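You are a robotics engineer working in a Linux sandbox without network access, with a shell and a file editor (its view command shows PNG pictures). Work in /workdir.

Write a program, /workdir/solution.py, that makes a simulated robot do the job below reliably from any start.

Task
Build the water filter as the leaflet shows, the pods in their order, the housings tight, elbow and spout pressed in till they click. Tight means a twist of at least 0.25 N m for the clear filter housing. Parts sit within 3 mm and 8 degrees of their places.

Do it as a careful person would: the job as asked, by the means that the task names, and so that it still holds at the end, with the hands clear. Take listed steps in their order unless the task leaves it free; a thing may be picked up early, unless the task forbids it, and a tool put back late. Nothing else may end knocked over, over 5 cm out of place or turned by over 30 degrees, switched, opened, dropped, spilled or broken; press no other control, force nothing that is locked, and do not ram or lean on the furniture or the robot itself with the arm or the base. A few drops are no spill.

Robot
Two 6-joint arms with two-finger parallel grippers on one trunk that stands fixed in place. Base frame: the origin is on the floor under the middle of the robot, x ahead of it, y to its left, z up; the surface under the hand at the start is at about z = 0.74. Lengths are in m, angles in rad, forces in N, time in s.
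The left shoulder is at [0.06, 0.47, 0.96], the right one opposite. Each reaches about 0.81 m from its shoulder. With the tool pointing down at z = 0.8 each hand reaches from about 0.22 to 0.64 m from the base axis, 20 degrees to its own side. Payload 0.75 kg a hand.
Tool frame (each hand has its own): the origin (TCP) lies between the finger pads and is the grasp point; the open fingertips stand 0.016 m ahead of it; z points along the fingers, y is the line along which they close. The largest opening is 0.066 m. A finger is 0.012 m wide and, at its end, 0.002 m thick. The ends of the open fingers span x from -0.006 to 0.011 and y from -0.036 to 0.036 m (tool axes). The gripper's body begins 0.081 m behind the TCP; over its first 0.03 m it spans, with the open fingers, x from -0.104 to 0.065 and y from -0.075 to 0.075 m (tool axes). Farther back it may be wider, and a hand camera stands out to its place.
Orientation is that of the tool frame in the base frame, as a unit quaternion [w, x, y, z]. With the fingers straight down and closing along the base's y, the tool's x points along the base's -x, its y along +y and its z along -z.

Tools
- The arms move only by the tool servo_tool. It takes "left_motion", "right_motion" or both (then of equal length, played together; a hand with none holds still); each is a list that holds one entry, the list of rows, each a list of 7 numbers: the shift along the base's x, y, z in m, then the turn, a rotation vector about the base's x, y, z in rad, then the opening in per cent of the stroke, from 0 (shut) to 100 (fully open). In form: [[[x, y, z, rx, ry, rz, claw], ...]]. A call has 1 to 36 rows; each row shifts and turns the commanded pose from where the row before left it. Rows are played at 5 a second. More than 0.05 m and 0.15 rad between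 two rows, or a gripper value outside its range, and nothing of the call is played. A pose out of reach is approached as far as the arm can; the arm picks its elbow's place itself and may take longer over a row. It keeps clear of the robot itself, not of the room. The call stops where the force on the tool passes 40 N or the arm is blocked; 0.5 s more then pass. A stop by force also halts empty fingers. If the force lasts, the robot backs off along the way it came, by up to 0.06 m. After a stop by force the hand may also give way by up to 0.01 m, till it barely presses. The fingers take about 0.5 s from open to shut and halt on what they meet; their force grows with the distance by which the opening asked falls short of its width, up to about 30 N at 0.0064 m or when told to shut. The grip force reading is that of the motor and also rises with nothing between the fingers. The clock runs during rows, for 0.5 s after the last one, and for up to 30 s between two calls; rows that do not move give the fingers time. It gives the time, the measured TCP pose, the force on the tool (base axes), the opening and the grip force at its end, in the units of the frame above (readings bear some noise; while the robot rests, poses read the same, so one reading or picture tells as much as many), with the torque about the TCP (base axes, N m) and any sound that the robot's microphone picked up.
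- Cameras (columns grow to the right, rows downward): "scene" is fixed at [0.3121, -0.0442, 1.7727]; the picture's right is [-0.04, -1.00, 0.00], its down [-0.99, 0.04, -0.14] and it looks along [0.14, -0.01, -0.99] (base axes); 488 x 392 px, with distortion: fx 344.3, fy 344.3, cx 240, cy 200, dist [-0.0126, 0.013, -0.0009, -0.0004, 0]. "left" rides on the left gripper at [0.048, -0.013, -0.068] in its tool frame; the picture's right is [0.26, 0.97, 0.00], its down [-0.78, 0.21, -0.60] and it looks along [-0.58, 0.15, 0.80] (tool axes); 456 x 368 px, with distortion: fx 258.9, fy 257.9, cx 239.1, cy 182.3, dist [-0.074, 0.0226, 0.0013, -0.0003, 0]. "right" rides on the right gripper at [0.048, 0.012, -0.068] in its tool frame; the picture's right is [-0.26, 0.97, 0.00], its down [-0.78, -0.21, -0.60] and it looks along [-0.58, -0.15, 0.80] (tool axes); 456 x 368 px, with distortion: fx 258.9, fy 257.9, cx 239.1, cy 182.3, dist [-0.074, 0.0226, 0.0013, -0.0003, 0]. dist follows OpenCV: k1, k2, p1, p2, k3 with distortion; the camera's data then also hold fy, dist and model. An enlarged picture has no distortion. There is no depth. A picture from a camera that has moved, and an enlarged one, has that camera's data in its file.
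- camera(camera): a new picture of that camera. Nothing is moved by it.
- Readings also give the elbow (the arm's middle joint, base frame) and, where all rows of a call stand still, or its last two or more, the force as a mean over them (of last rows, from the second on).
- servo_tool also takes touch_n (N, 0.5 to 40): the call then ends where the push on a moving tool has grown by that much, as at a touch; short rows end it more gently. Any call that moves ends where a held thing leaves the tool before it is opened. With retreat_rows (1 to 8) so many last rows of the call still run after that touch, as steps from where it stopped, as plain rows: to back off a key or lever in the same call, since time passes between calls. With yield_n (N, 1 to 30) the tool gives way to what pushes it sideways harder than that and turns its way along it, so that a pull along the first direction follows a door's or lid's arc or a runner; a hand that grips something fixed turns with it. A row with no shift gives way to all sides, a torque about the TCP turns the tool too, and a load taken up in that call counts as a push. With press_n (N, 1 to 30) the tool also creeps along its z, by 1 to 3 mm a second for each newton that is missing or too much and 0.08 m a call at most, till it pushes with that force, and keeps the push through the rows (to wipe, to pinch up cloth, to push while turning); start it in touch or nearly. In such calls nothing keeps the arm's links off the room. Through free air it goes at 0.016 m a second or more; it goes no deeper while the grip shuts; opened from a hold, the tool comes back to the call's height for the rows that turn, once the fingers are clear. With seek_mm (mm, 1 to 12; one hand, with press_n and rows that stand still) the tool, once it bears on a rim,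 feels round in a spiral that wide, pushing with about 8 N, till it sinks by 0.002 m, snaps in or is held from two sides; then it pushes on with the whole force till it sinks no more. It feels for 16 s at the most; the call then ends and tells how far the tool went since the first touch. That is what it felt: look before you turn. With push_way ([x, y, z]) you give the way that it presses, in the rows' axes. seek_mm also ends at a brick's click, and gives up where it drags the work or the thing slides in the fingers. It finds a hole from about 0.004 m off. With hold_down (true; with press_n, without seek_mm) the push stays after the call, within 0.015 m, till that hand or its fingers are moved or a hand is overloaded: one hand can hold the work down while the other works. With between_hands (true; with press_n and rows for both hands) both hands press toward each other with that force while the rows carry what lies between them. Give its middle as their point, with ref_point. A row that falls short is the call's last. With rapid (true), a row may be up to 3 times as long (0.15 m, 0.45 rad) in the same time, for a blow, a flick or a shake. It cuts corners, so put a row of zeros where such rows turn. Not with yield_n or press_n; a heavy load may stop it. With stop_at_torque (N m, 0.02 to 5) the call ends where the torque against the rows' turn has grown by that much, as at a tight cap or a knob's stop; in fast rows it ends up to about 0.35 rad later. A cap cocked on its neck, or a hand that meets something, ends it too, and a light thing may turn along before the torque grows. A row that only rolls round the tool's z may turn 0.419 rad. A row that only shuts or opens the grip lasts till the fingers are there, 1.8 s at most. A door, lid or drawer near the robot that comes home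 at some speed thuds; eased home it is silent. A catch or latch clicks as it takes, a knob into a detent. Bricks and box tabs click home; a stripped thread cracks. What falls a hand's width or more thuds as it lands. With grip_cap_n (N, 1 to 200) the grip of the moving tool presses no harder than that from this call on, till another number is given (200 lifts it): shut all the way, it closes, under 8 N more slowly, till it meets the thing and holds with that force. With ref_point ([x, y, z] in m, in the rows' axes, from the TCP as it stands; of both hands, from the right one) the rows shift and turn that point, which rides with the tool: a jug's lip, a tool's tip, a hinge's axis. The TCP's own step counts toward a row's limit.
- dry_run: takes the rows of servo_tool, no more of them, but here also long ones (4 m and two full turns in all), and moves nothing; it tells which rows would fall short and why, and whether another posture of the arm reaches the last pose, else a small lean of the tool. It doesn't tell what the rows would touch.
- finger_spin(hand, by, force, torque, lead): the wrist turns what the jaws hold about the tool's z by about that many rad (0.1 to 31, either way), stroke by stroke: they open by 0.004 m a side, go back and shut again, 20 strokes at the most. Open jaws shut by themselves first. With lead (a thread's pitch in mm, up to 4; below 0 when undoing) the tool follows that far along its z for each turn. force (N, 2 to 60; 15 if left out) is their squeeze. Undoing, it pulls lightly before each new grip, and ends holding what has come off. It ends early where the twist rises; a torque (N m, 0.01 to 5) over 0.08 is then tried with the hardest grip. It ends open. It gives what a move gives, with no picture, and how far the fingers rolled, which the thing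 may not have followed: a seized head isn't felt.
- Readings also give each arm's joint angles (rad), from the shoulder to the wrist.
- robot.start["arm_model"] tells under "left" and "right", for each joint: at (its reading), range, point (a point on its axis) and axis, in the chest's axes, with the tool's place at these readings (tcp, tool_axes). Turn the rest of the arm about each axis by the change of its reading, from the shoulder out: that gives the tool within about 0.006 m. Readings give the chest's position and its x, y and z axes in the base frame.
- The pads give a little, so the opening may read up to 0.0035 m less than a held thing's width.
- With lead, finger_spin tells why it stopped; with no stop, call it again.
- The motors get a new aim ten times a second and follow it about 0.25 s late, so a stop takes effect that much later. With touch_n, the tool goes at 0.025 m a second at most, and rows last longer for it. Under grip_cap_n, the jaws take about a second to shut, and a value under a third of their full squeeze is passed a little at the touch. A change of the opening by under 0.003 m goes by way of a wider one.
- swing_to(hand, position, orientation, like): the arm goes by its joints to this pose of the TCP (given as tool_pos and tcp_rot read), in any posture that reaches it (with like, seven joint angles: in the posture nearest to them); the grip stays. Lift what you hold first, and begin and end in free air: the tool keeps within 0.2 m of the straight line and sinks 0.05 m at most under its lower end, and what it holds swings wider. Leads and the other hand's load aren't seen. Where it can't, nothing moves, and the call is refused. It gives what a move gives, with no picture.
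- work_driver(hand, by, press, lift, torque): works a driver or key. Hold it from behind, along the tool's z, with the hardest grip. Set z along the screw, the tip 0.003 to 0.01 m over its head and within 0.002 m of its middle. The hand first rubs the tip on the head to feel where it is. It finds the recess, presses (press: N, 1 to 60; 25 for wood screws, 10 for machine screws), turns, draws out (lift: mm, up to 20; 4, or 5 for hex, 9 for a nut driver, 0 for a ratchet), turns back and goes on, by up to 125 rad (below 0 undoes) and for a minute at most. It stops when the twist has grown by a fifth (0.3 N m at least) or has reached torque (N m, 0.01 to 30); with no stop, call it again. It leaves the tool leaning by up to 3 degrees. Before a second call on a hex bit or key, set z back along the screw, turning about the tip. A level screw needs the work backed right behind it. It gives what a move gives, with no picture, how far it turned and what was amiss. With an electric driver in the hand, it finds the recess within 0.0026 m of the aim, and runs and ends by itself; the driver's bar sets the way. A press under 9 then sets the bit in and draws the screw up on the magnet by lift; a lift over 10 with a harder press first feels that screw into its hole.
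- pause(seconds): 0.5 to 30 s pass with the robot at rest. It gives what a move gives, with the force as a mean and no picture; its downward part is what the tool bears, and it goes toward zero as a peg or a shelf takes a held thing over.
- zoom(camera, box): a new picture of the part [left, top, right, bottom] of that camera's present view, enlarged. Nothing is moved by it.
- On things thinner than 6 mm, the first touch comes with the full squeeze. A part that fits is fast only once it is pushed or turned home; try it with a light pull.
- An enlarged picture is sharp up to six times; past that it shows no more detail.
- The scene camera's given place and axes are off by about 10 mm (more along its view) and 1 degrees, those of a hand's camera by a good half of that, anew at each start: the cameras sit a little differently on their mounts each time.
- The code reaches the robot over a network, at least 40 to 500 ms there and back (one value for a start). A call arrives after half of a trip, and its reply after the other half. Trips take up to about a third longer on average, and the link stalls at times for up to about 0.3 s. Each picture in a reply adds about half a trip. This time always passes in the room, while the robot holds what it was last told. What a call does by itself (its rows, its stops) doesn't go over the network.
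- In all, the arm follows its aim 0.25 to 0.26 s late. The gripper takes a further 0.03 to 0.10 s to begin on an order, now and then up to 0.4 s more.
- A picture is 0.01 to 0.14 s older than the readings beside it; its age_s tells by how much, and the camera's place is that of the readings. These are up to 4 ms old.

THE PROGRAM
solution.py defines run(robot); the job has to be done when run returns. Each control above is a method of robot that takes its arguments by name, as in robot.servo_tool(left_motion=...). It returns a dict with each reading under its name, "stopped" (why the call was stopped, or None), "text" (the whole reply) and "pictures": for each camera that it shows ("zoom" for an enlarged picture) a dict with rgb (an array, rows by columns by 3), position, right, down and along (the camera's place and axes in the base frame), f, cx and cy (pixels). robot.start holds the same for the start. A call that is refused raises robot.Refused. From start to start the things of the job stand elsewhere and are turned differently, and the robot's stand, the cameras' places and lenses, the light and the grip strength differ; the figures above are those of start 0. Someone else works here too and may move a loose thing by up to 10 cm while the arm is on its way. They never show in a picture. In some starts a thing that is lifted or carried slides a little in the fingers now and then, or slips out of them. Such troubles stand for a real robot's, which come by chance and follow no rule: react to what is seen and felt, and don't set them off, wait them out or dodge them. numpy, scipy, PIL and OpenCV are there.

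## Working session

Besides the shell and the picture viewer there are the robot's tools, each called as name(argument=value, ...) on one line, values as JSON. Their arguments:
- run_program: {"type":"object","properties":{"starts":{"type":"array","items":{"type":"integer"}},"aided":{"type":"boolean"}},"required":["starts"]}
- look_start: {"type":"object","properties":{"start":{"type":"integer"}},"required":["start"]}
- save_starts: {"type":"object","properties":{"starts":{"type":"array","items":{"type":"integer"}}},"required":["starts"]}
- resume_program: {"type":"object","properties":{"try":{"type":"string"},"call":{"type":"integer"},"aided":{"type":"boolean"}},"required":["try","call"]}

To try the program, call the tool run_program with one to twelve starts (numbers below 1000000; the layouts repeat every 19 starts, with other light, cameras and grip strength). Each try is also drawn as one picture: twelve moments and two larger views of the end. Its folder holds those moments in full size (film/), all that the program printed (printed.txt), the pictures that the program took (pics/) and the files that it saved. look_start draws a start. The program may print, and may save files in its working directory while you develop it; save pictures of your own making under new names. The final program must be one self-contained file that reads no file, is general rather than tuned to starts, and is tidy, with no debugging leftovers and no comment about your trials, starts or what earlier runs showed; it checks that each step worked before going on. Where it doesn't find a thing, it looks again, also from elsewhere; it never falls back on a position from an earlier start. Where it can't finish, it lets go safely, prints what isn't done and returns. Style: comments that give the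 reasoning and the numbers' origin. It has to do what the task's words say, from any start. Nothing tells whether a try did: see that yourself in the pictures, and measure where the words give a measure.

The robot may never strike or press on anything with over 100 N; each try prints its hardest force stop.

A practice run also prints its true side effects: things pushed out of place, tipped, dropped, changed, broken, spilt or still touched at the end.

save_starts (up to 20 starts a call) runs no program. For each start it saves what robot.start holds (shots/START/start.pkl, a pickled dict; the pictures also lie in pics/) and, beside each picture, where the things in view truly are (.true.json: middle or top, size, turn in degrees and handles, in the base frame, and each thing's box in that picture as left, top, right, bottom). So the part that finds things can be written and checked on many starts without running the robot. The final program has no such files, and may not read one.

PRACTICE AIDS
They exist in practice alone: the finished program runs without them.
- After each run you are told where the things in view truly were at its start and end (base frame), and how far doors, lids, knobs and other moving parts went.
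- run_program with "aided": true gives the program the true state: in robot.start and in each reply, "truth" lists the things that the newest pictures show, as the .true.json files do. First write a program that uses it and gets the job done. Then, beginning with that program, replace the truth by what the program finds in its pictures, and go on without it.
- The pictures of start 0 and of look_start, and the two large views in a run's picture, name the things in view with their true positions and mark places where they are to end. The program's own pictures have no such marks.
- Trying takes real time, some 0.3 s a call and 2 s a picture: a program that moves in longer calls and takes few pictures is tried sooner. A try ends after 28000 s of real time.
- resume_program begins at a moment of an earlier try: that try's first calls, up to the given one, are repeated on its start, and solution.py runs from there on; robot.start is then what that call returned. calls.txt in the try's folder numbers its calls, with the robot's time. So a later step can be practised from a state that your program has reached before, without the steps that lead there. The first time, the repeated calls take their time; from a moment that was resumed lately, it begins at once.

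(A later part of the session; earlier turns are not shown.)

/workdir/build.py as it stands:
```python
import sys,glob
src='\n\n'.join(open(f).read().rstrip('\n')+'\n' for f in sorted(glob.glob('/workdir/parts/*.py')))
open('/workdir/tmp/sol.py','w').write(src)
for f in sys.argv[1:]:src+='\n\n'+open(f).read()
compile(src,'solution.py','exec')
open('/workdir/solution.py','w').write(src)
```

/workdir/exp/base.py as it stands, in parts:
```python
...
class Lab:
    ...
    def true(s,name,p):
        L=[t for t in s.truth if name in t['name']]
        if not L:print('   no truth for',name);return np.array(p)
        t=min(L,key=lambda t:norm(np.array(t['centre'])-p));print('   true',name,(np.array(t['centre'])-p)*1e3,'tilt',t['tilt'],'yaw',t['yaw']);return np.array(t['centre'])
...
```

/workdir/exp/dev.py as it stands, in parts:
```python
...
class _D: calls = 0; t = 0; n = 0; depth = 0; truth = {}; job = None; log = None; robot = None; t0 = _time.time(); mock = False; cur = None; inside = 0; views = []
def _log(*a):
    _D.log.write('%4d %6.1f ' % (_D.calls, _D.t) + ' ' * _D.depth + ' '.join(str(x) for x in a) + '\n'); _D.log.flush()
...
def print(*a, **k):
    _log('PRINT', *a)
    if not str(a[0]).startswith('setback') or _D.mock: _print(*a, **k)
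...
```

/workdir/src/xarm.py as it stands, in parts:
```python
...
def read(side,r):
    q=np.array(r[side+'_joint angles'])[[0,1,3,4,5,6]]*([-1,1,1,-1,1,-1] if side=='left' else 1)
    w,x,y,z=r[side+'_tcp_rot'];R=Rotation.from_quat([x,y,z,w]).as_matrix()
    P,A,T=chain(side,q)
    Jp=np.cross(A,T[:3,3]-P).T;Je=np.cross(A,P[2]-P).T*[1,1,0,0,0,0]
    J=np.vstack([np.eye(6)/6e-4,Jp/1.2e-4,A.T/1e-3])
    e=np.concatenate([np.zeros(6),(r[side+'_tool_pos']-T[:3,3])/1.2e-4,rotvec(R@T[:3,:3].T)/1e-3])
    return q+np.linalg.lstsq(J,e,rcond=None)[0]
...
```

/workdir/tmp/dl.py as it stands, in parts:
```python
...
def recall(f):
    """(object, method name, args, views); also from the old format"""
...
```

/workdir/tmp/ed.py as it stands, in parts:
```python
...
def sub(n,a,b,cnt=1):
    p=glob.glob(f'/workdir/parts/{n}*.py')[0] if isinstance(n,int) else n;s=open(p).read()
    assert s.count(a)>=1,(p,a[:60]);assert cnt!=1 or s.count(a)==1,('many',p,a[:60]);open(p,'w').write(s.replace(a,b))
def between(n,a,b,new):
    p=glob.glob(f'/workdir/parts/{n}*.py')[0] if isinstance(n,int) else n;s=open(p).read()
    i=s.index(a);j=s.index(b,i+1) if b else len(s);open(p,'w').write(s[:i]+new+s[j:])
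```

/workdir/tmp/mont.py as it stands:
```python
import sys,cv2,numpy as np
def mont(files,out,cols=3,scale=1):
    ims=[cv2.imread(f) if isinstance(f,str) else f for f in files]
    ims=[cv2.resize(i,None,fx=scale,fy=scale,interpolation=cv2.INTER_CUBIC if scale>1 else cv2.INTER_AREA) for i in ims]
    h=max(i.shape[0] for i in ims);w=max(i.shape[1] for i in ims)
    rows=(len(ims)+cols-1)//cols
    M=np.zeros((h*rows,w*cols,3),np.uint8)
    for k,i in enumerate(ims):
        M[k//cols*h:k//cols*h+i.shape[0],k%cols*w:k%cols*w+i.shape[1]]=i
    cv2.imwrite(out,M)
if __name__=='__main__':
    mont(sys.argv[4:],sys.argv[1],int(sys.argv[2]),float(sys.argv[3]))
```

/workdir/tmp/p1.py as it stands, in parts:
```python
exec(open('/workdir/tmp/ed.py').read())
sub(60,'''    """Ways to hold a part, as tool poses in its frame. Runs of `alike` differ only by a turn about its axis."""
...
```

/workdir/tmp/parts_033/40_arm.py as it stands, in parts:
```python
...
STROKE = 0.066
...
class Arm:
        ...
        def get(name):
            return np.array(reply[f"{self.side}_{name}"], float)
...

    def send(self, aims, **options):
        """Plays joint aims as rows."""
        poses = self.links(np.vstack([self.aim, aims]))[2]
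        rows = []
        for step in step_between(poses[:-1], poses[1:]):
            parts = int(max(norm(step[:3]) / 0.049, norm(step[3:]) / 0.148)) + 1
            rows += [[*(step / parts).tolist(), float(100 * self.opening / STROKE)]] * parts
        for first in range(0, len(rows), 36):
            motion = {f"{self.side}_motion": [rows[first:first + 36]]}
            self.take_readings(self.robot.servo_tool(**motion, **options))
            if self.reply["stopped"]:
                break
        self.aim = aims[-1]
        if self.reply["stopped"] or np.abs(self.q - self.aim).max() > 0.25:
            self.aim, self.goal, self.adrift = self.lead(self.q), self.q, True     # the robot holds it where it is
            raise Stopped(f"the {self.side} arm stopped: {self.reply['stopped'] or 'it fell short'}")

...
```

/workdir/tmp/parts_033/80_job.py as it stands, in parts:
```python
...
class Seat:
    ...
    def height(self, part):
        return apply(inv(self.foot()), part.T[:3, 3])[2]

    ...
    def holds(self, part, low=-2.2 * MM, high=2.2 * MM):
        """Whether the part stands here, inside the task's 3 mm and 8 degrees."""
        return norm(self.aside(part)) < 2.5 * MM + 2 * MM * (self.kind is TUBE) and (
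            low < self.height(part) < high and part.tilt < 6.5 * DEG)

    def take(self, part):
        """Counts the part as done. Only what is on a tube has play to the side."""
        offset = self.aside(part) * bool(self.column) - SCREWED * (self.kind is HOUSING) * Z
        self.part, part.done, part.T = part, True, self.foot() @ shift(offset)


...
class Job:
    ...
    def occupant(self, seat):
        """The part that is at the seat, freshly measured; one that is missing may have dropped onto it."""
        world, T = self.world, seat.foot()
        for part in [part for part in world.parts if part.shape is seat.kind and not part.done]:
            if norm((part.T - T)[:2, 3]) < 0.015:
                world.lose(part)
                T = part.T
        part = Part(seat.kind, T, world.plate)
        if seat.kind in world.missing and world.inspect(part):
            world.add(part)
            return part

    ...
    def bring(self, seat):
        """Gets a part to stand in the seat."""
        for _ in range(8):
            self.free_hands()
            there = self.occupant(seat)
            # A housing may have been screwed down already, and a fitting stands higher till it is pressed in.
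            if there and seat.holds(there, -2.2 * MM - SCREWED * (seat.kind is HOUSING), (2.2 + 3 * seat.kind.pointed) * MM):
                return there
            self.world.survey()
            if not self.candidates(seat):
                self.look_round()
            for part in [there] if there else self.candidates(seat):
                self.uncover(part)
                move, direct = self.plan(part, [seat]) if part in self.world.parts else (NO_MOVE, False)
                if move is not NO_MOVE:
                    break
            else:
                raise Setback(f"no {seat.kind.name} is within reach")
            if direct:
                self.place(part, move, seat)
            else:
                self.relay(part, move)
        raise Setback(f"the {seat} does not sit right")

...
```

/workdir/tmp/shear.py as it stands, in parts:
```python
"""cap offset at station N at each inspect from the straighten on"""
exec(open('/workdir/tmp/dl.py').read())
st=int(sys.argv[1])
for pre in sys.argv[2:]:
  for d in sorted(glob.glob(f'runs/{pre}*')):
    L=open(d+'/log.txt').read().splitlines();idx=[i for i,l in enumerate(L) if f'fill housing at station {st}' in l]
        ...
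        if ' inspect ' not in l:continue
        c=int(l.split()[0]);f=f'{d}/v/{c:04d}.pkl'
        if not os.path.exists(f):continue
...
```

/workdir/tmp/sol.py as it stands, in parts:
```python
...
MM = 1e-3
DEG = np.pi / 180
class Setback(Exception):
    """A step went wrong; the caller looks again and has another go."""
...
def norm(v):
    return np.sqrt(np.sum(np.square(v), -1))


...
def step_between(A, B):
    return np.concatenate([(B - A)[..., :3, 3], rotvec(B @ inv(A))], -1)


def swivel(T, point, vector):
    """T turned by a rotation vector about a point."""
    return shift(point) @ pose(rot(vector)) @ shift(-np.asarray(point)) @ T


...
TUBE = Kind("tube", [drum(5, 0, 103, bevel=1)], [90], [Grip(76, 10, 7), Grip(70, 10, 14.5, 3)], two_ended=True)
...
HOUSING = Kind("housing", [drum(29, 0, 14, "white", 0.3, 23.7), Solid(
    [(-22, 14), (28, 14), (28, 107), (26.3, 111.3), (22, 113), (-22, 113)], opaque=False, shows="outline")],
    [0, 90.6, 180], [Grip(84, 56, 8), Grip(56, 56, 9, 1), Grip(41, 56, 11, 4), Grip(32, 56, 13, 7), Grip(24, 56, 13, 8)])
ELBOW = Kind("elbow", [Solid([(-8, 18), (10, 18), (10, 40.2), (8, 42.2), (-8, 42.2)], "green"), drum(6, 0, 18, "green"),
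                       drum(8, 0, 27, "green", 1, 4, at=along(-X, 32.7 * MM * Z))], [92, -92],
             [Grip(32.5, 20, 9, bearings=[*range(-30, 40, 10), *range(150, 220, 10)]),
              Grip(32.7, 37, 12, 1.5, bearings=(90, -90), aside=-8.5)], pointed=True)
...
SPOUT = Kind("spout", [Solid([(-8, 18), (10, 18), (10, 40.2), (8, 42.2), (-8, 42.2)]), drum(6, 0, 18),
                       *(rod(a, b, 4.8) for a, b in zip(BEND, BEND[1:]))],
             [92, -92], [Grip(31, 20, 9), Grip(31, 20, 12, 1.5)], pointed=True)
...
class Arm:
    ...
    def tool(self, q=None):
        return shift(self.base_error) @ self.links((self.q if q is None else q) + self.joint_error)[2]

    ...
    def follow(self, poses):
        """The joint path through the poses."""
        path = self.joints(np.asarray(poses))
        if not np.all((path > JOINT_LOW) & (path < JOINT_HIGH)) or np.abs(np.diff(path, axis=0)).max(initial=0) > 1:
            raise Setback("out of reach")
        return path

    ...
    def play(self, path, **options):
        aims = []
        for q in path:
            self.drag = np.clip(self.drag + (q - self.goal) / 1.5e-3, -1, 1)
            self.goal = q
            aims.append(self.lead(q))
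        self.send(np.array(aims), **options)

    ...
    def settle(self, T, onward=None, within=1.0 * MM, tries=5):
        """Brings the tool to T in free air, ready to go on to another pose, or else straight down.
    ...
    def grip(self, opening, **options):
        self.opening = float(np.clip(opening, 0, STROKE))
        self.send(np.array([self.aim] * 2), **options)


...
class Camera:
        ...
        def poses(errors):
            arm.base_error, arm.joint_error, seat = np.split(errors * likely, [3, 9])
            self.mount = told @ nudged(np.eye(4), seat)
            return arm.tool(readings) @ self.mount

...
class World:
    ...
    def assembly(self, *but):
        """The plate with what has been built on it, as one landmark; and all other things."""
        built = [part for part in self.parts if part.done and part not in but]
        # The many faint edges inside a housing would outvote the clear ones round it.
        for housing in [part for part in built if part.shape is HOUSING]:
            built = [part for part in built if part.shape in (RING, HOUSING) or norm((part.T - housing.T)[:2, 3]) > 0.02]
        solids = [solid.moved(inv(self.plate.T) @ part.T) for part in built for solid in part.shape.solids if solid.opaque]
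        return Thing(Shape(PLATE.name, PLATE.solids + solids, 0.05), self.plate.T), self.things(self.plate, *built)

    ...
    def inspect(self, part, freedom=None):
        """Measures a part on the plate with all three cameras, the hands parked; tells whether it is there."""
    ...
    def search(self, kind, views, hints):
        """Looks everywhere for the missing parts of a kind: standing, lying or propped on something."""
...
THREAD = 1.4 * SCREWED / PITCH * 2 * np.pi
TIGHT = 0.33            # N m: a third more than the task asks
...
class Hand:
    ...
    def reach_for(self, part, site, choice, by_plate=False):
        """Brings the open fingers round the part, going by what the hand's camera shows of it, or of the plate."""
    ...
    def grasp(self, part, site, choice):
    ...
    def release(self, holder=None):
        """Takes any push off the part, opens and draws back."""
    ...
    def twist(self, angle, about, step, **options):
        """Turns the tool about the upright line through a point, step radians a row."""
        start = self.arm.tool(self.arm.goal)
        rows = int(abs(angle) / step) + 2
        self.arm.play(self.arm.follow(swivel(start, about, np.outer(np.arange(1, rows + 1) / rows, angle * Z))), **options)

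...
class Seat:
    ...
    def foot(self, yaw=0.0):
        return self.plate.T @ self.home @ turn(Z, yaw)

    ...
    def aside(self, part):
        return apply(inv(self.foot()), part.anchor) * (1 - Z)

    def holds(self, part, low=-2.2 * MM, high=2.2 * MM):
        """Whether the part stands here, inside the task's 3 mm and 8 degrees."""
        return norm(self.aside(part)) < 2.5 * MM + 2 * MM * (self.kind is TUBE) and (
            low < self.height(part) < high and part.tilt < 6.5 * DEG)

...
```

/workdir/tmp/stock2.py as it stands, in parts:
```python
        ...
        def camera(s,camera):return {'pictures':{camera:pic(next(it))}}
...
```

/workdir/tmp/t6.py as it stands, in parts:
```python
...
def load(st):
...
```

```bash
cd /workdir && cat > tmp/e.py <<'E'
exec(open('/workdir/tmp/ed.py').read())
sub(50,"for housing in [part for part in built if part.shape is HOUSING]:","for housing in [part for part in (*self.parts, *but) if part.shape is HOUSING and part.holder]:")
sub(80,"""        if seat.kind in world.missing and world.inspect(part):
""","""        # With the seat empty, the fit may sink onto the like-shaped part below it.
        if seat.kind in world.missing and world.inspect(part) and seat.height(part) > -0.012:
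""")
between(80,"            # A housing may have been screwed down already","                return there","            if there and seat.has_received(there):\n")
sub(80,"    def take(self, part):",'''    def has_received(self, part):
        """Whether the part is in, though it may still have to be screwed or pressed home."""
        if self.kind is HOUSING and self.height(part) < -2 * MM:     # it is on the thread, and must not be pulled
            return True
        # A fitting stands higher till it is pressed in, and a tube's bright end makes it look higher than it is.
        return self.holds(part, high=(5.2 if self.kind in (TUBE, ELBOW, SPOUT) else 2.2) * MM)

    def take(self, part):''')
E
grep -q has_received parts/80_job.py || python tmp/e.py; python build.py exp/dev.py
cat > tmp/corr.py <<'E'
import re,numpy as np
D={'033_start80':.2,'033_start81':-2.3,'033_start82':-.7,'033_start83':.5,'033_start84':-1,'033_start85':.6,'033_start86':-1,'033_start87':-2.8,'033_start88':1,'033_start89':.7,'031_start49':-.1,'031_start50':.5,'031_start54':.1,'031_start56':1.1,'031_start57':-1,'031_start58':-.9,'031_start60':-2.2,'031_start70':-.8,'030_start40':.5,'030_start42':-1.3,'030_start43':1.4,'030_start44':1.3,'030_start45':.8,'030_start46':.2,'030_start47':.4,'030_start48':.5,'029_start30':.2,'029_start31':.1,'029_start34':-.4,'029_start35':.5,'029_start36':.3,'029_start37':2.4,'029_start41':-.5}
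R=[]
for r,dx in sorted(D.items(),key=lambda x:x[1]):
    L=open(f'runs/{r}/log.txt').read().partition('screw_on  housing at station 3')[2].partition('release')[0]
    st=re.search(r'stroke.*?(left|right).*?hd(-?\d+) tl(\d+).*?hd(-?\d+)',L)
    tw=np.array([(a+' '+b).replace('-',' -').split() for a,b in re.findall(r'twist.*?off \[(.*?)\].*?F \[(.*?)\]',L)],float)
    ad=re.search(r'advance.*?off \[(.*?)\]',L)[1]
    R.append([dx,*tw.mean(0)]);print(r[2:],dx,*st.groups(),'adv',' '.join(ad.split()),'n',len(tw),tw.mean(0).round(1),'settles',L.partition('twist')[2].count('settle'))
print(np.corrcoef(np.array(R).T)[0].round(2))
E
python tmp/corr.py
```

```text
3_start87 -2.8 right 99 25 -20 adv -2. 0.3 -2. n 9 [ 1.4 -0.5  0.2 -5.9 -6.6 -0.2] settles 1
3_start81 -2.3 right 89 35 -10 adv 1.3 2.2 -0.2 n 10 [-2.7  3.8 -0.3 -6.9 -5.5  0.5] settles 3
1_start60 -2.2 right 100 30 -19 adv -0.4 -1.2 -0.8 n 9 [ 0.5 -0.6  1.1 -3.3 -6.2 -1.1] settles 0
0_start42 -1.3 right 90 30 -28 adv -1. 0.6 -0.9 n 9 [-0.8  1.5  0.2 -6.8 -6.   0.3] settles 3
3_start84 -1 right 100 25 -19 adv 0.9 0.7 1.1 n 9 [-0.4  2.   1.7 -6.8 -7.2 -0.6] settles 3
3_start86 -1 right 101 30 -17 adv 0.5 -0.5 -1.1 n 9 [-2.7  3.8  1.4 -9.6 -8.2  0.3] settles 1
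1_start57 -1 right 101 30 -20 adv -0.1 -0.4 0.9 n 9 [ 1.2 -0.4  1.4 -4.  -5.6 -0.3] settles 2
1_start58 -0.9 right 99 30 -20 adv -2.2 0.5 -6.3 n 9 [-0.2  0.8  0.6 -6.9 -7.8 -1.5] settles 1
1_start70 -0.8 right 102 30 -19 adv -1.2 0.9 -0.3 n 9 [-0.9  2.  -0.6 -5.3 -5.8 -0.1] settles 3
3_start82 -0.7 right 101 30 -18 adv 2.3 2.7 0.7 n 9 [-1.2  2.  -0.5 -6.6 -6.3 -0.5] settles 3
9_start41 -0.5 right 99 30 -20 adv 0.6 2.6 1.4 n 9 [-1.8  2.5 -0.3 -6.8 -6.4 -0.5] settles 4
9_start34 -0.4 right 100 30 -20 adv -1.5 -0.9 0. n 9 [ 0.   0.3 -0.5 -6.  -7.1 -0.4] settles 1
1_start49 -0.1 right 100 25 -18 adv -0.1 0.3 0.1 n 9 [ 1.4 -0.3 -0.2 -6.9 -7.6 -0.3] settles 2
1_start54 0.1 right 100 30 -19 adv 0.6 -0.4 0.1 n 9 [-0.7  0.8  0.6 -5.6 -5.9 -0.1] settles 3
9_start31 0.1 right 110 25 -50 adv -0.5 1.1 -1.6 n 6 [-0.2 -0.4 -0.9 -9.6 -8.6 -0. ] settles 2
3_start80 0.2 right 90 30 -29 adv 0.7 0.8 1.8 n 9 [-1.6  3.6 -0.9 -7.6 -5.9  0.1] settles 2
0_start46 0.2 right 101 25 -19 adv -0.4 1.1 1.5 n 9 [ 0.5 -0.7 -0.7 -7.4 -7.8 -0.6] settles 5
9_start30 0.2 right 100 25 -19 adv 0.3 -0.6 -0.6 n 9 [-0.8  1.5  0.8 -7.6 -7.  -0.3] settles 2
9_start36 0.3 right 110 20 -49 adv 1.8 1.1 0.8 n 6 [-1.   0.2 -0.3 -8.8 -6.5 -0.2] settles 2
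0_start47 0.4 right 100 30 -19 adv -0.8 -0.8 -0.9 n 9 [-1.2  0.5 -1.  -8.2 -8.   0.5] settles 2
3_start83 0.5 right 99 25 -20 adv -1.1 0.5 -0.8 n 9 [ 0.9 -0.7 -1.3 -5.6 -6.9 -0.8] settles 2
1_start50 0.5 right 112 25 -48 adv 0.2 0.4 -0.8 n 6 [-0.2  0.2  0.4 -8.  -8.7 -0.3] settles 1
0_start40 0.5 right 100 25 -19 adv 0.8 -0.6 0.9 n 9 [-1.9  2.7 -1.2 -7.4 -6.6 -0.2] settles 1
0_start48 0.5 right 100 30 -19 adv 2.6 1.4 2. n 9 [-2.2  2.8  0.9 -6.4 -6.2  0.2] settles 3
9_start35 0.5 right 100 30 -20 adv 0.6 0. -0.7 n 9 [ 0.6  0.6  0.7 -5.7 -6.3 -0.1] settles 1
3_start85 0.6 right 100 30 -19 adv 0.3 0.7 1.6 n 9 [-1.4  1.7  0.1 -7.5 -7.4  0.5] settles 3
3_start89 0.7 right 100 25 -20 adv 1.8 -1.1 0.1 n 9 [ 0.6 -0.3  1.3 -6.8 -7.2 -0.2] settles 2
0_start45 0.8 right 110 30 -29 adv 1.3 4.7 3.4 n 7 [ 0.9 -0.9  0.3 -6.2 -8.   0.3] settles 2
3_start88 1 right 110 25 -49 adv 1.2 1.4 -0.9 n 6 [  0.1   0.8  -0.3 -10.3  -9.3  -0.4] settles 2
1_start56 1.1 right 110 20 -49 adv 0.7 -0.8 0.5 n 6 [-1.1  1.1 -1.2 -9.5 -7.  -0. ] settles 6
0_start44 1.3 right 100 30 -20 adv -0.9 -0.3 -1.6 n 9 [ -1.6   1.1  -1.6 -10.5  -9.7   0.1] settles 1
0_start43 1.4 right 90 40 -9 adv 1.3 1.9 3.2 n 11 [-0.1  1.2  2.5 -3.6 -5.1  0.4] settles 2
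9_start37 2.4 right 110 25 -49 adv 1.2 1.1 0.8 n 6 [-0.1  0.4 -0.6 -9.6 -7.8 -0.2] settles 6
[ 1.   -0.   -0.14 -0.22 -0.42 -0.38  0.21]
```

```bash
cd /workdir && cat > tmp/hin.py <<'E'
"""replay all housing inspects: old vs new foot offsets"""
exec(open('/workdir/tmp/dl.py').read())
A=[]
for pre in sys.argv[1:]:
  for d in sorted(glob.glob(f'runs/{pre}*')):
    o=[]
    for l in open(d+'/log.txt'):
        m=re.search(r'inspect (\w+) share.*\| housing.*foot \[(.*?)\]',l)
        if not m:continue
        c=int(l.split()[0]);s,name,a,v=recall(f'{d}/v/{c:04d}.pkl');ok=getattr(s,name)(*a)
        old=np.array(m[2].replace('-',' -').split(),float);new=(a[0].T-_D.cur.foot())[:3,3]*1e3
        e=lambda v:np.r_[v[:2],min(v[2],v[2]+6.1,key=abs)]
        A.append([e(old),e(new)])
        if max(norm(e(old)),norm(e(new)))>1.4 or not ok:o.append(f'{c}:{old}->{new}{ok}')
    print(d[5:],*o,flush=True)
print(np.sqrt((np.array(A)**2).mean(0)).round(2).tolist(),len(A))
E
(timeout 500 python tmp/hin.py 033 > tmp/o1.txt 2>&1 & timeout 500 python tmp/hin.py 031 > tmp/o2.txt 2>&1; wait); cat tmp/o1.txt tmp/o2.txt | sed 's/  */ /g'
```

```text
033_start80
033_start81
033_start82 951:[0.1 2. 0.2]->[-0.5 0.1 0.6]True 1009:[-0.7 0.2 -4.7]->[-0.5 0.2 -6. ]True
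033_start83 915:[ 4.6 -1.8 -9.3]->[ 0.4 -1. -8.3]False
033_start84 1209:[ 0.3 -0.6 1. ]->[ 0.2 -1.7 0.7]True 1261:[ 3.5 0.7 -3.6]->[-0.5 -2. -6.3]True 1264:[ 0.3 -0. -3.2]->[-0.3 -1.7 -5.8]True 1282:[ 1.4 -0.4 -2.8]->[-0.3 -1.5 -5.8]True 1285:[ 0.9 -0.3 -3.2]->[-0.4 -2.2 -6.2]True 1304:[ 3.3 0.1 -4.9]->[-0.5 -1.1 -6.4]True 1307:[ 3. 0. -4.6]->[-0.3 -2.2 -6.3]True 1325:[-6.6 -0.8 -1.1]->[-17.3 -2.1 -11.2]False 1366:[-0.9 -2.4 -4.5]->[-0.7 -2.2 -5.8]True 1388:[-0.7 -2.1 -5.7]->[-0.7 -2.2 -6. ]True
033_start85 956:[-1. -1.1 -6.1]->[-0.7 -0.8 -6.3]True
033_start86 910:[-1.1 0.7 -3.3]->[-0.4 -0.1 -6.2]True 913:[-1.1 0.9 -2.9]->[-0.4 -0. -6.2]True
033_start87
033_start88
033_start89 882:[ 0.4 -1.4 0.9]->[-0.6 -0.4 0.6]True
[[1.25, 0.67, 1.03], [2.07, 0.8, 0.74]] 73
031_start49 965:[-0.5 -2.2 -6.1]->[-0.5 -0.7 -6.2]True
031_start50 882:[0.7 1.3 0.6]->[-0.4 0.1 0.4]True
031_start52
031_start54 1005:[-2.5 0.1 -7.9]->[ 5.1 -1.5 -5.7]False 1066:[-2.6 -0.1 -7.8]->[ 5.3 -0.7 -5.4]False
031_start55
031_start56
031_start57
031_start58
031_start60 887:[-0.3 -1.3 -5.6]->[-0.6 0.3 -6. ]True
031_start70 909:[ 1.1 -1.9 -8.6]->[-2.9 -2.4 -7.7]False 965:[ 4.1 -2.7 -7.1]->[ 2.9 -4. -6.6]False
[[0.88, 0.69, 0.61], [1.23, 0.77, 0.44]] 52
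```

```bash
cd /workdir && cat > tmp/e.py <<'E'
exec(open('/workdir/tmp/ed.py').read())
sub(80,'''        """Whether the part stands here, inside the task's 3 mm and 8 degrees."""
        return norm(self.aside(part)) < 2.5 * MM + 2 * MM * (self.kind is TUBE) and (
''','''        """Whether the part stands here, inside the task's 3 mm and 8 degrees; the boss centres tube and housing."""
        return norm(self.aside(part)) < (4.5 if self.kind in (TUBE, HOUSING) else 2.5) * MM and (
''')
sub(40,'''    def send(self, aims, **options):
        """Plays joint aims as rows."""
''','''    def send(self, aims, openings=(), **options):
        """Plays joint aims as rows; the first of them may have openings of their own."""
''')
sub(40,"for step in step_between(poses[:-1], poses[1:]):\n            parts","for step, opening in zip(step_between(poses[:-1], poses[1:]), [*openings, *[self.opening] * len(aims)]):\n            parts")
sub(40,"float(100 * self.opening / STROKE)","float(100 * opening / STROKE)")
E
grep -q "openings=()" parts/40_arm.py || python tmp/e.py
ls runs/026_start8/pics | head -3; python - <<'E'
import json,glob
f=sorted(glob.glob('/workdir/shots/*/pics/*scene*.true.json'))[0];T=json.load(open(f));T=T if isinstance(T,list) else T.get('things',T)
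print(f,len(T),[t['name'] for t in T]);print(T[0])
import pickle
for f in sorted(glob.glob('/workdir/runs/01[078]_start0/p*.pkl'))[::9][:5]:
    x=pickle.load(open(f,'rb'));print(f,x[0],[t['name'] for t in x[4]][:20])
print(x[4][0])
E
```

```text
000_left.json
000_left.png
000_right.json
/workdir/shots/0/pics/000_scene.true.json 16 ['red sealing ring', 'steel core tube', 'blue end cap', 'red sealing ring', 'steel core tube', 'blue end cap', 'red sealing ring', 'steel core tube', 'blue end cap', 'white cartridge', 'black cartridge', 'orange mineral pod', 'green mineral pod', 'yellow mineral pod', 'purple mineral pod', 'clear filter housing']
{'name': 'red sealing ring', 'centre': [0.34, 0.17, 0.762], 'size': [0.056, 0.056, 0.004], 'yaw': -90.0, 'tilt': 0, 'foot_top_z': [0.76, 0.764], 'box': [160, 227, 179, 246]}
/workdir/runs/010_start0/p000.pkl left ['red sealing ring', 'steel core tube', 'blue end cap', 'red sealing ring', 'steel core tube', 'blue end cap', 'red sealing ring', 'steel core tube', 'blue end cap', 'white cartridge', 'black cartridge', 'orange mineral pod', 'green mineral pod', 'yellow mineral pod', 'purple mineral pod', 'clear filter housing']
/workdir/runs/010_start0/p009.pkl left ['red sealing ring', 'steel core tube', 'blue end cap', 'red sealing ring', 'steel core tube', 'blue end cap', 'red sealing ring', 'steel core tube', 'blue end cap', 'white cartridge', 'black cartridge', 'orange mineral pod', 'green mineral pod', 'yellow mineral pod', 'purple mineral pod', 'clear filter housing']
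/workdir/runs/010_start0/p018.pkl right ['red sealing ring', 'steel core tube', 'blue end cap', 'red sealing ring', 'steel core tube', 'blue end cap', 'red sealing ring', 'steel core tube', 'blue end cap', 'white cartridge', 'black cartridge', 'orange mineral pod', 'green mineral pod', 'yellow mineral pod', 'purple mineral pod', 'clear filter housing']
/workdir/runs/017_start0/p003.pkl left ['red sealing ring', 'steel core tube', 'blue end cap', 'red sealing ring', 'steel core tube', 'blue end cap', 'red sealing ring', 'steel core tube', 'blue end cap', 'white cartridge', 'black cartridge', 'orange mineral pod', 'green mineral pod', 'yellow mineral pod', 'purple mineral pod', 'clear filter housing']
/workdir/runs/017_start0/p012.pkl left ['red sealing ring', 'steel core tube', 'blue end cap', 'red sealing ring', 'steel core tube', 'blue end cap', 'red sealing ring', 'steel core tube', 'blue end cap', 'white cartridge', 'black cartridge', 'orange mineral pod', 'green mineral pod', 'yellow mineral pod', 'purple mineral pod', 'clear filter housing']
{'name': 'red sealing ring', 'centre': [0.34, 0.17, 0.762], 'size': [0.056, 0.056, 0.004], 'yaw': -90.0, 'tilt': 0, 'foot_top_z': [0.76, 0.764]}
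```

```bash
cd /workdir && cat > exp/rock.py <<'E'
_R = []
def _note(tag, arm):
    T = _D.robot.camera(camera='scene')['truth']; ring = min((t for t in T if 'ring' in t['name']), key=lambda t: abs(t['centre'][2] - .784))
    near = [t for t in T if norm((np.array(t['centre']) - ring['centre'])[:2]) < .015]; _R.append((tag, near, arm.width)); _pk.dump(_R, open('rock.pkl', 'wb'))
    _log('ROCK', tag, 'w%.1f' % (arm.width * 1e3), ring['centre'], ring['foot_top_z'], [(t['name'].split()[0], ((np.array(t['centre']) - ring['centre'])[:2] * 1e3).round(2).tolist(), t['tilt']) for t in near if t is not ring])
def _screw(self, part, move, angle, slack):
    arm, site, choice, turned, stops = self.arm, move.sites[0], move.choices[0], 0, 0
    self.reach_for(part, site, choice, by_plate=True)
    start, axis = site.stops(choice)[0], part.middle; n = int(_os.getcwd()[-1]) // 2; _note('begin', arm)
    while turned < THREAD:
        n += 1; g = n % 2; t = 'gentle ' if g else 'plain '
        if g: arm.send(np.array([arm.aim] * 5), STROKE - 3.4 * MM * np.arange(1, 6))
        self.grasp(part, site, choice); _note(t + 'close', arm)
        try:
            self.twist(angle, axis, 0.13 if turned - angle < slack and not stops else 0.05, stop_at_torque=TIGHT)
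            stops = 0
        except Stopped:
            if "torque" not in str(arm.reply["stopped"]): raise
            stops += 1
        _note('twist' + ' stop' * bool(stops), arm)
        stroke = abs(step_between(start, arm.tool())[5]); arm.opening = STROKE
        if g: arm.send(np.array([arm.aim] * 6), STROKE - 3.4 * MM * np.arange(6)[::-1])
        else: arm.grip(STROKE)
        _note(t + 'open', arm)
        if stops > 1 and stroke < 25 * DEG: return self.release(self.world.plate)
        turned, self.part, arm.opening = turned + max(stroke, 25 * DEG), None, STROKE
        way_back = np.outer(np.linspace(-stroke, 0, int(stroke / 0.14) + 2), Z)
        arm.play([arm.goal, *arm.follow(swivel(start, axis, way_back))]); _note('back', arm)
        if norm((arm.tool() - start)[:3, 3] * (1, 1, 0.5)) > 2.2 * MM:
            arm.settle(start, swivel(start, axis, -0.1 * angle * Z), 1.5 * MM, 2); _note('settle', arm)
    raise Setback("the housing does not get tight")
Hand.screw = _screw
E
echo '{"keep":1,"minutes":42,"only":"station 3"}' > tmp/cfg.json; python build.py exp/dev.py exp/rock.py; grep -n "send(" parts/*.py
```

```text
parts/40_arm.py:98:    def send(self, aims, openings=(), **options):
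parts/40_arm.py:128:        self.send(np.array(aims), **options)
parts/40_arm.py:195:        self.send(np.array([self.aim] * 2), **options)
parts/70_hand.py:361:                arm.send(np.linspace(arm.aim, rest + force * give, 4)[1:])
parts/70_hand.py:363:        arm.send(np.linspace(arm.aim, rest, 4))
```

run_program(starts=[81,83,85,86,87,89], aided=true)

```text
start 81: the program ran to its end; ended at 947 s after 583 calls; force stops 0; side effects: none; picture: runs/034_start81/film.png
truly, at the start (base frame, m): red sealing ring middle [0.39, 0.17, 0.762], turned -90.0 degrees; steel core tube middle [0.53, -0.265, 0.809], turned -90.0 degrees; blue end cap middle [0.59, 0.261, 0.76], turned -114.0 degrees; red sealing ring middle [0.39, 0.08, 0.762], turned -90.0 degrees; steel core tube middle [0.583, -0.265, 0.809], turned -90.0 degrees; blue end cap middle [0.427, -0.197, 0.76], turned -170.0 degrees; red sealing ring middle [0.39, -0.01, 0.762], turned -90.0 degrees; steel core tube middle [0.636, -0.265, 0.809], turned -90.0 degrees; blue end cap middle [0.414, 0.253, 0.76], turned -26.0 degrees; white cartridge middle [0.379, -0.311, 0.792], turned -110.0 degrees; black cartridge middle [0.462, -0.064, 0.792], turned 61.0 degrees; orange mineral pod middle [0.319, -0.098, 0.75], turned 170.0 degrees; green mineral pod middle [0.457, -0.136, 0.762], turned 116.0 degrees; yellow mineral pod middle [0.457, -0.269, 0.762], turned -4.0 degrees; purple mineral pod middle [0.33, -0.242, 0.758], turned -148.0 degrees; clear filter housing middle [0.743, 0.282, 0.769], turned -88.0 degrees
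truly, at the end (base frame, m): red sealing ring middle [0.39, 0.17, 0.762], turned -90.0 degrees; blue end cap middle [0.59, 0.261, 0.76], turned -114.0 degrees; red sealing ring middle [0.39, 0.08, 0.762], turned -90.0 degrees; steel core tube middle [0.583, -0.265, 0.809], turned -90.0 degrees; blue end cap middle [0.599, -0.12, 0.883], turned -102.0 degrees; red sealing ring middle [0.599, -0.12, 0.784], turned -94.0 degrees; steel core tube middle [0.636, -0.265, 0.809], turned -90.0 degrees; blue end cap middle [0.414, 0.253, 0.76], turned -26.0 degrees; white cartridge middle [0.379, -0.311, 0.792], turned -110.0 degrees; black cartridge middle [0.462, -0.064, 0.792], turned 61.0 degrees; orange mineral pod middle [0.599, -0.119, 0.806], turned -160.0 degrees; green mineral pod middle [0.599, -0.119, 0.826], turned 77.0 degrees; yellow mineral pod middle [0.599, -0.119, 0.846], turned 114.0 degrees; purple mineral pod middle [0.599, -0.12, 0.865], turned 69.0 degrees; clear filter housing middle [0.743, 0.282, 0.769], turned -88.0 degrees; clear filter housing middle [0.599, -0.12, 0.843], turned -84.0 degrees

start 83: the program ran to its end; ended at 1163 s after 648 calls; force stops 0; side effects: none; picture: runs/034_start83/film.png
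truly, at the start (base frame, m): red sealing ring middle [0.34, 0.17, 0.762], turned -90.0 degrees; steel core tube middle [0.48, -0.265, 0.809], turned -90.0 degrees; blue end cap middle [0.643, 0.032, 0.754], turned 119.0 degrees; red sealing ring middle [0.34, 0.08, 0.762], turned -90.0 degrees; steel core tube middle [0.533, -0.265, 0.809], turned -90.0 degrees; blue end cap middle [0.272, -0.136, 0.748], turned 146.0 degrees; red sealing ring middle [0.34, -0.01, 0.762], turned -90.0 degrees; steel core tube middle [0.586, -0.265, 0.809], turned -90.0 degrees; blue end cap middle [0.519, 0.271, 0.76], turned 98.0 degrees; white cartridge middle [0.647, -0.238, 0.78], turned 102.0 degrees; black cartridge middle [0.402, -0.184, 0.792], turned 127.0 degrees; orange mineral pod middle [0.442, -0.113, 0.762], turned -113.0 degrees; green mineral pod middle [0.464, -0.026, 0.762], turned -100.0 degrees; yellow mineral pod middle [0.3, -0.306, 0.762], turned 117.0 degrees; purple mineral pod middle [0.428, 0.109, 0.762], turned 135.0 degrees; clear filter housing middle [0.663, 0.152, 0.796], turned 101.0 degrees
truly, at the end (base frame, m): red sealing ring middle [0.34, 0.17, 0.762], turned -90.0 degrees; blue end cap middle [0.635, 0.092, 0.756], turned 167.0 degrees; red sealing ring middle [0.34, 0.08, 0.762], turned -90.0 degrees; steel core tube middle [0.533, -0.265, 0.809], turned -90.0 degrees; blue end cap middle [0.546, -0.12, 0.883], turned -3.0 degrees; red sealing ring middle [0.548, -0.12, 0.784], turned -81.0 degrees; steel core tube middle [0.586, -0.265, 0.809], turned -90.0 degrees; blue end cap middle [0.519, 0.271, 0.76], turned 98.0 degrees; white cartridge middle [0.647, -0.238, 0.78], turned 102.0 degrees; black cartridge middle [0.402,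 -0.184, 0.792], turned 127.0 degrees; orange mineral pod middle [0.547, -0.119, 0.806], turned -23.0 degrees; green mineral pod middle [0.547, -0.12, 0.826], turned -85.0 degrees; yellow mineral pod middle [0.546, -0.12, 0.846], turned 43.0 degrees; purple mineral pod middle [0.546, -0.12, 0.865], turned 129.0 degrees; clear filter housing middle [0.548, -0.12, 0.843], turned 34.0 degrees; clear filter housing middle [0.44, 0.232, 0.808], turned -136.0 degrees

start 85: the program ran to its end; ended at 736 s after 509 calls; force stops 0; side effects: none; picture: runs/034_start85/film.png
truly, at the start (base frame, m): red sealing ring middle [0.34, 0.17, 0.762], turned -90.0 degrees; steel core tube middle [0.48, -0.265, 0.809], turned -90.0 degrees; blue end cap middle [0.368, 0.273, 0.76], turned -134.0 degrees; red sealing ring middle [0.34, 0.08, 0.762], turned -90.0 degrees; steel core tube middle [0.533, -0.265, 0.809], turned -90.0 degrees; blue end cap middle [0.632, 0.115, 0.757], turned -118.0 degrees; red sealing ring middle [0.34, -0.01, 0.762], turned -90.0 degrees; steel core tube middle [0.586, -0.265, 0.809], turned -90.0 degrees; blue end cap middle [0.669, -0.294, 0.748], turned -69.0 degrees; white cartridge middle [0.56, 0.191, 0.792], turned 0.0 degrees; black cartridge middle [0.676, 0.044, 0.78], turned 108.0 degrees; orange mineral pod middle [0.294, -0.242, 0.762], turned 83.0 degrees; green mineral pod middle [0.271, -0.335, 0.756], turned 136.0 degrees; yellow mineral pod middle [0.386, -0.251, 0.762], turned 46.0 degrees; purple mineral pod middle [0.424, -0.165, 0.762], turned -177.0 degrees; clear filter housing middle [0.52, 0.28, 0.808], turned -79.0 degrees
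truly, at the end (base frame, m): red sealing ring middle [0.34, 0.17, 0.762], turned -90.0 degrees; blue end cap middle [0.368, 0.273, 0.76], turned -134.0 degrees; red sealing ring middle [0.34, 0.08, 0.762], turned -90.0 degrees; steel core tube middle [0.533, -0.265, 0.809], turned -90.0 degrees; blue end cap middle [0.633, 0.115, 0.757], turned -118.0 degrees; red sealing ring middle [0.548, -0.12, 0.784], turned -81.0 degrees; steel core tube middle [0.586, -0.265, 0.809], turned -90.0 degrees; blue end cap middle [0.548, -0.12, 0.883], turned -40.0 degrees; white cartridge middle [0.56, 0.191, 0.792], turned 0.0 degrees; black cartridge middle [0.676, 0.044, 0.78], turned 108.0 degrees; orange mineral pod middle [0.549, -0.12, 0.806], turned 13.0 degrees; green mineral pod middle [0.547, -0.119, 0.826], turned 1.0 degrees; yellow mineral pod middle [0.547, -0.12, 0.846], turned 0.0 degrees; purple mineral pod middle [0.548, -0.12, 0.865], turned 151.0 degrees; clear filter housing middle [0.52, 0.28, 0.808], turned -79.0 degrees; clear filter housing middle [0.548, -0.12, 0.843], turned -145.0 degrees

start 86: the program ran to its end; ended at 707 s after 468 calls; force stops 0; side effects: none; picture: runs/034_start86/film.png
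truly, at the start (base frame, m): red sealing ring middle [0.34, 0.17, 0.762], turned -90.0 degrees; steel core tube middle [0.48, -0.265, 0.809], turned -90.0 degrees; blue end cap middle [0.27, 0.112, 0.748], turned -94.0 degrees; red sealing ring middle [0.34, 0.08, 0.762], turned -90.0 degrees; steel core tube middle [0.533, -0.265, 0.809], turned -90.0 degrees; blue end cap middle [0.415, 0.061, 0.76], turned -49.0 degrees; red sealing ring middle [0.34, -0.01, 0.762], turned -90.0 degrees; steel core tube middle [0.586, -0.265, 0.809], turned -90.0 degrees; blue end cap middle [0.361, -0.078, 0.76], turned 61.0 degrees; white cartridge middle [0.646, 0.031, 0.78], turned 178.0 degrees; black cartridge middle [0.292, -0.202, 0.792], turned 84.0 degrees; orange mineral pod middle [0.656, -0.245, 0.75], turned -177.0 degrees; green mineral pod middle [0.279, -0.118, 0.757], turned -43.0 degrees; yellow mineral pod middle [0.37, -0.189, 0.762], turned 51.0 degrees; purple mineral pod middle [0.442, -0.12, 0.762], turned 12.0 degrees; clear filter housing middle [0.619, 0.216, 0.808], turned 123.0 degrees
truly, at the end (base frame, m): red sealing ring middle [0.34, 0.17, 0.762], turned -90.0 degrees; steel core tube middle [0.547, -0.12, 0.834], turned -63.0 degrees; blue end cap middle [0.27, 0.112, 0.748], turned -94.0 degrees; red sealing ring middle [0.34, 0.08, 0.762], turned -90.0 degrees; steel core tube middle [0.533, -0.265, 0.809], turned -90.0 degrees; blue end cap middle [0.415, 0.061, 0.76], turned -50.0 degrees; red sealing ring middle [0.548, -0.12, 0.784], turned -77.0 degrees; steel core tube middle [0.586, -0.265, 0.809], turned -90.0 degrees; blue end cap middle [0.546, -0.121, 0.883], turned 32.0 degrees; white cartridge middle [0.646, 0.031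, 0.78], turned 178.0 degrees; black cartridge middle [0.292, -0.202, 0.792], turned 84.0 degrees; orange mineral pod middle [0.548, -0.12, 0.806], turned -161.0 degrees; green mineral pod middle [0.547, -0.12, 0.826], turned -161.0 degrees; yellow mineral pod middle [0.547, -0.121, 0.846], turned -41.0 degrees; purple mineral pod middle [0.546, -0.121, 0.865], turned 9.0 degrees; clear filter housing middle [0.619, 0.216, 0.808], turned 123.0 degrees

start 87: the program ran to its end; ended at 815 s after 509 calls; force stops 0; side effects: none; picture: runs/034_start87/film.png
truly, at the start (base frame, m): red sealing ring middle [0.34, 0.17, 0.762], turned -90.0 degrees; steel core tube middle [0.48, -0.265, 0.809], turned -90.0 degrees; blue end cap middle [0.656, -0.097, 0.748], turned -52.0 degrees; red sealing ring middle [0.34, 0.08, 0.762], turned -90.0 degrees; steel core tube middle [0.533, -0.265, 0.809], turned -90.0 degrees; blue end cap middle [0.331, -0.098, 0.76], turned -116.0 degrees; red sealing ring middle [0.34, -0.01, 0.762], turned -90.0 degrees; steel core tube middle [0.586, -0.265, 0.809], turned -90.0 degrees; blue end cap middle [0.272, -0.12, 0.754], turned -12.0 degrees; white cartridge middle [0.429, -0.258, 0.792], turned -64.0 degrees; black cartridge middle [0.41, 0.105, 0.792], turned 102.0 degrees; orange mineral pod middle [0.381, -0.187, 0.762], turned 9.0 degrees; green mineral pod middle [0.439, -0.03, 0.762], turned -15.0 degrees; yellow mineral pod middle [0.305, -0.34, 0.762], turned -164.0 degrees; purple mineral pod middle [0.399, -0.102, 0.762], turned -21.0 degrees; clear filter housing middle [0.615, 0.275, 0.808], turned -170.0 degrees
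truly, at the end (base frame, m): red sealing ring middle [0.34, 0.17, 0.762], turned -90.0 degrees; blue end cap middle [0.656, -0.097, 0.748], turned -52.0 degrees; red sealing ring middle [0.34, 0.08, 0.762], turned -90.0 degrees; steel core tube middle [0.533, -0.265, 0.809], turned -90.0 degrees; blue end cap middle [0.331, -0.098, 0.76], turned -116.0 degrees; red sealing ring middle [0.548, -0.12, 0.784], turned -82.0 degrees; steel core tube middle [0.586, -0.265, 0.809], turned -90.0 degrees; blue end cap middle [0.547, -0.12, 0.883], turned -152.0 degrees; white cartridge middle [0.429, -0.258, 0.792], turned -64.0 degrees; black cartridge middle [0.41, 0.105, 0.792], turned 102.0 degrees; orange mineral pod middle [0.548, -0.119, 0.806], turned 45.0 degrees; green mineral pod middle [0.547, -0.119, 0.826], turned -36.0 degrees; yellow mineral pod middle [0.547, -0.119, 0.846], turned 139.0 degrees; purple mineral pod middle [0.547, -0.119, 0.865], turned -6.0 degrees; clear filter housing middle [0.615, 0.275, 0.808], turned -170.0 degrees; clear filter housing middle [0.548, -0.12, 0.843], turned -98.0 degrees

start 89: the program ran to its end; ended at 735 s after 506 calls; force stops 0; side effects: none; picture: runs/034_start89/film.png
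truly, at the start (base frame, m): red sealing ring middle [0.34, 0.17, 0.762], turned -90.0 degrees; steel core tube middle [0.48, -0.265, 0.809], turned -90.0 degrees; blue end cap middle [0.637, -0.132, 0.755], turned 74.0 degrees; red sealing ring middle [0.34, 0.08, 0.762], turned -90.0 degrees; steel core tube middle [0.533, -0.265, 0.809], turned -90.0 degrees; blue end cap middle [0.267, 0.069, 0.748], turned -70.0 degrees; red sealing ring middle [0.34, -0.01, 0.762], turned -90.0 degrees; steel core tube middle [0.586, -0.265, 0.809], turned -90.0 degrees; blue end cap middle [0.351, -0.296, 0.76], turned 22.0 degrees; white cartridge middle [0.691, -0.289, 0.759], turned 83.0 degrees; black cartridge middle [0.678, -0.059, 0.78], turned 155.0 degrees; orange mineral pod middle [0.275, -0.195, 0.756], turned 3.0 degrees; green mineral pod middle [0.27, -0.028, 0.755], turned -84.0 degrees; yellow mineral pod middle [0.418, -0.271, 0.762], turned 49.0 degrees; purple mineral pod middle [0.36, -0.132, 0.762], turned 47.0 degrees; clear filter housing middle [0.606, 0.271, 0.808], turned -89.0 degrees
truly, at the end (base frame, m): red sealing ring middle [0.34, 0.17, 0.762], turned -90.0 degrees; blue end cap middle [0.637, -0.132, 0.755], turned 75.0 degrees; red sealing ring middle [0.34, 0.08, 0.762], turned -90.0 degrees; steel core tube middle [0.533, -0.265, 0.809], turned -90.0 degrees; blue end cap middle [0.267, 0.069, 0.748], turned -70.0 degrees; red sealing ring middle [0.548, -0.12, 0.784], turned -80.0 degrees; steel core tube middle [0.586, -0.265, 0.809], turned -90.0 degrees; blue end cap middle [0.549, -0.12, 0.883], turned 79.0 degrees; white cartridge middle [0.691, -0.289, 0.759], turned 83.0 degrees; black cartridge middle [0.678, -0.059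, 0.78], turned 155.0 degrees; orange mineral pod middle [0.548, -0.12, 0.806], turned -177.0 degrees; green mineral pod middle [0.548, -0.119, 0.826], turned 103.0 degrees; yellow mineral pod middle [0.549, -0.119, 0.846], turned 112.0 degrees; purple mineral pod middle [0.549, -0.12, 0.865], turned 66.0 degrees; clear filter housing middle [0.606, 0.271, 0.808], turned -89.0 degrees; clear filter housing middle [0.548, -0.12, 0.843], turned -47.0 degrees
```

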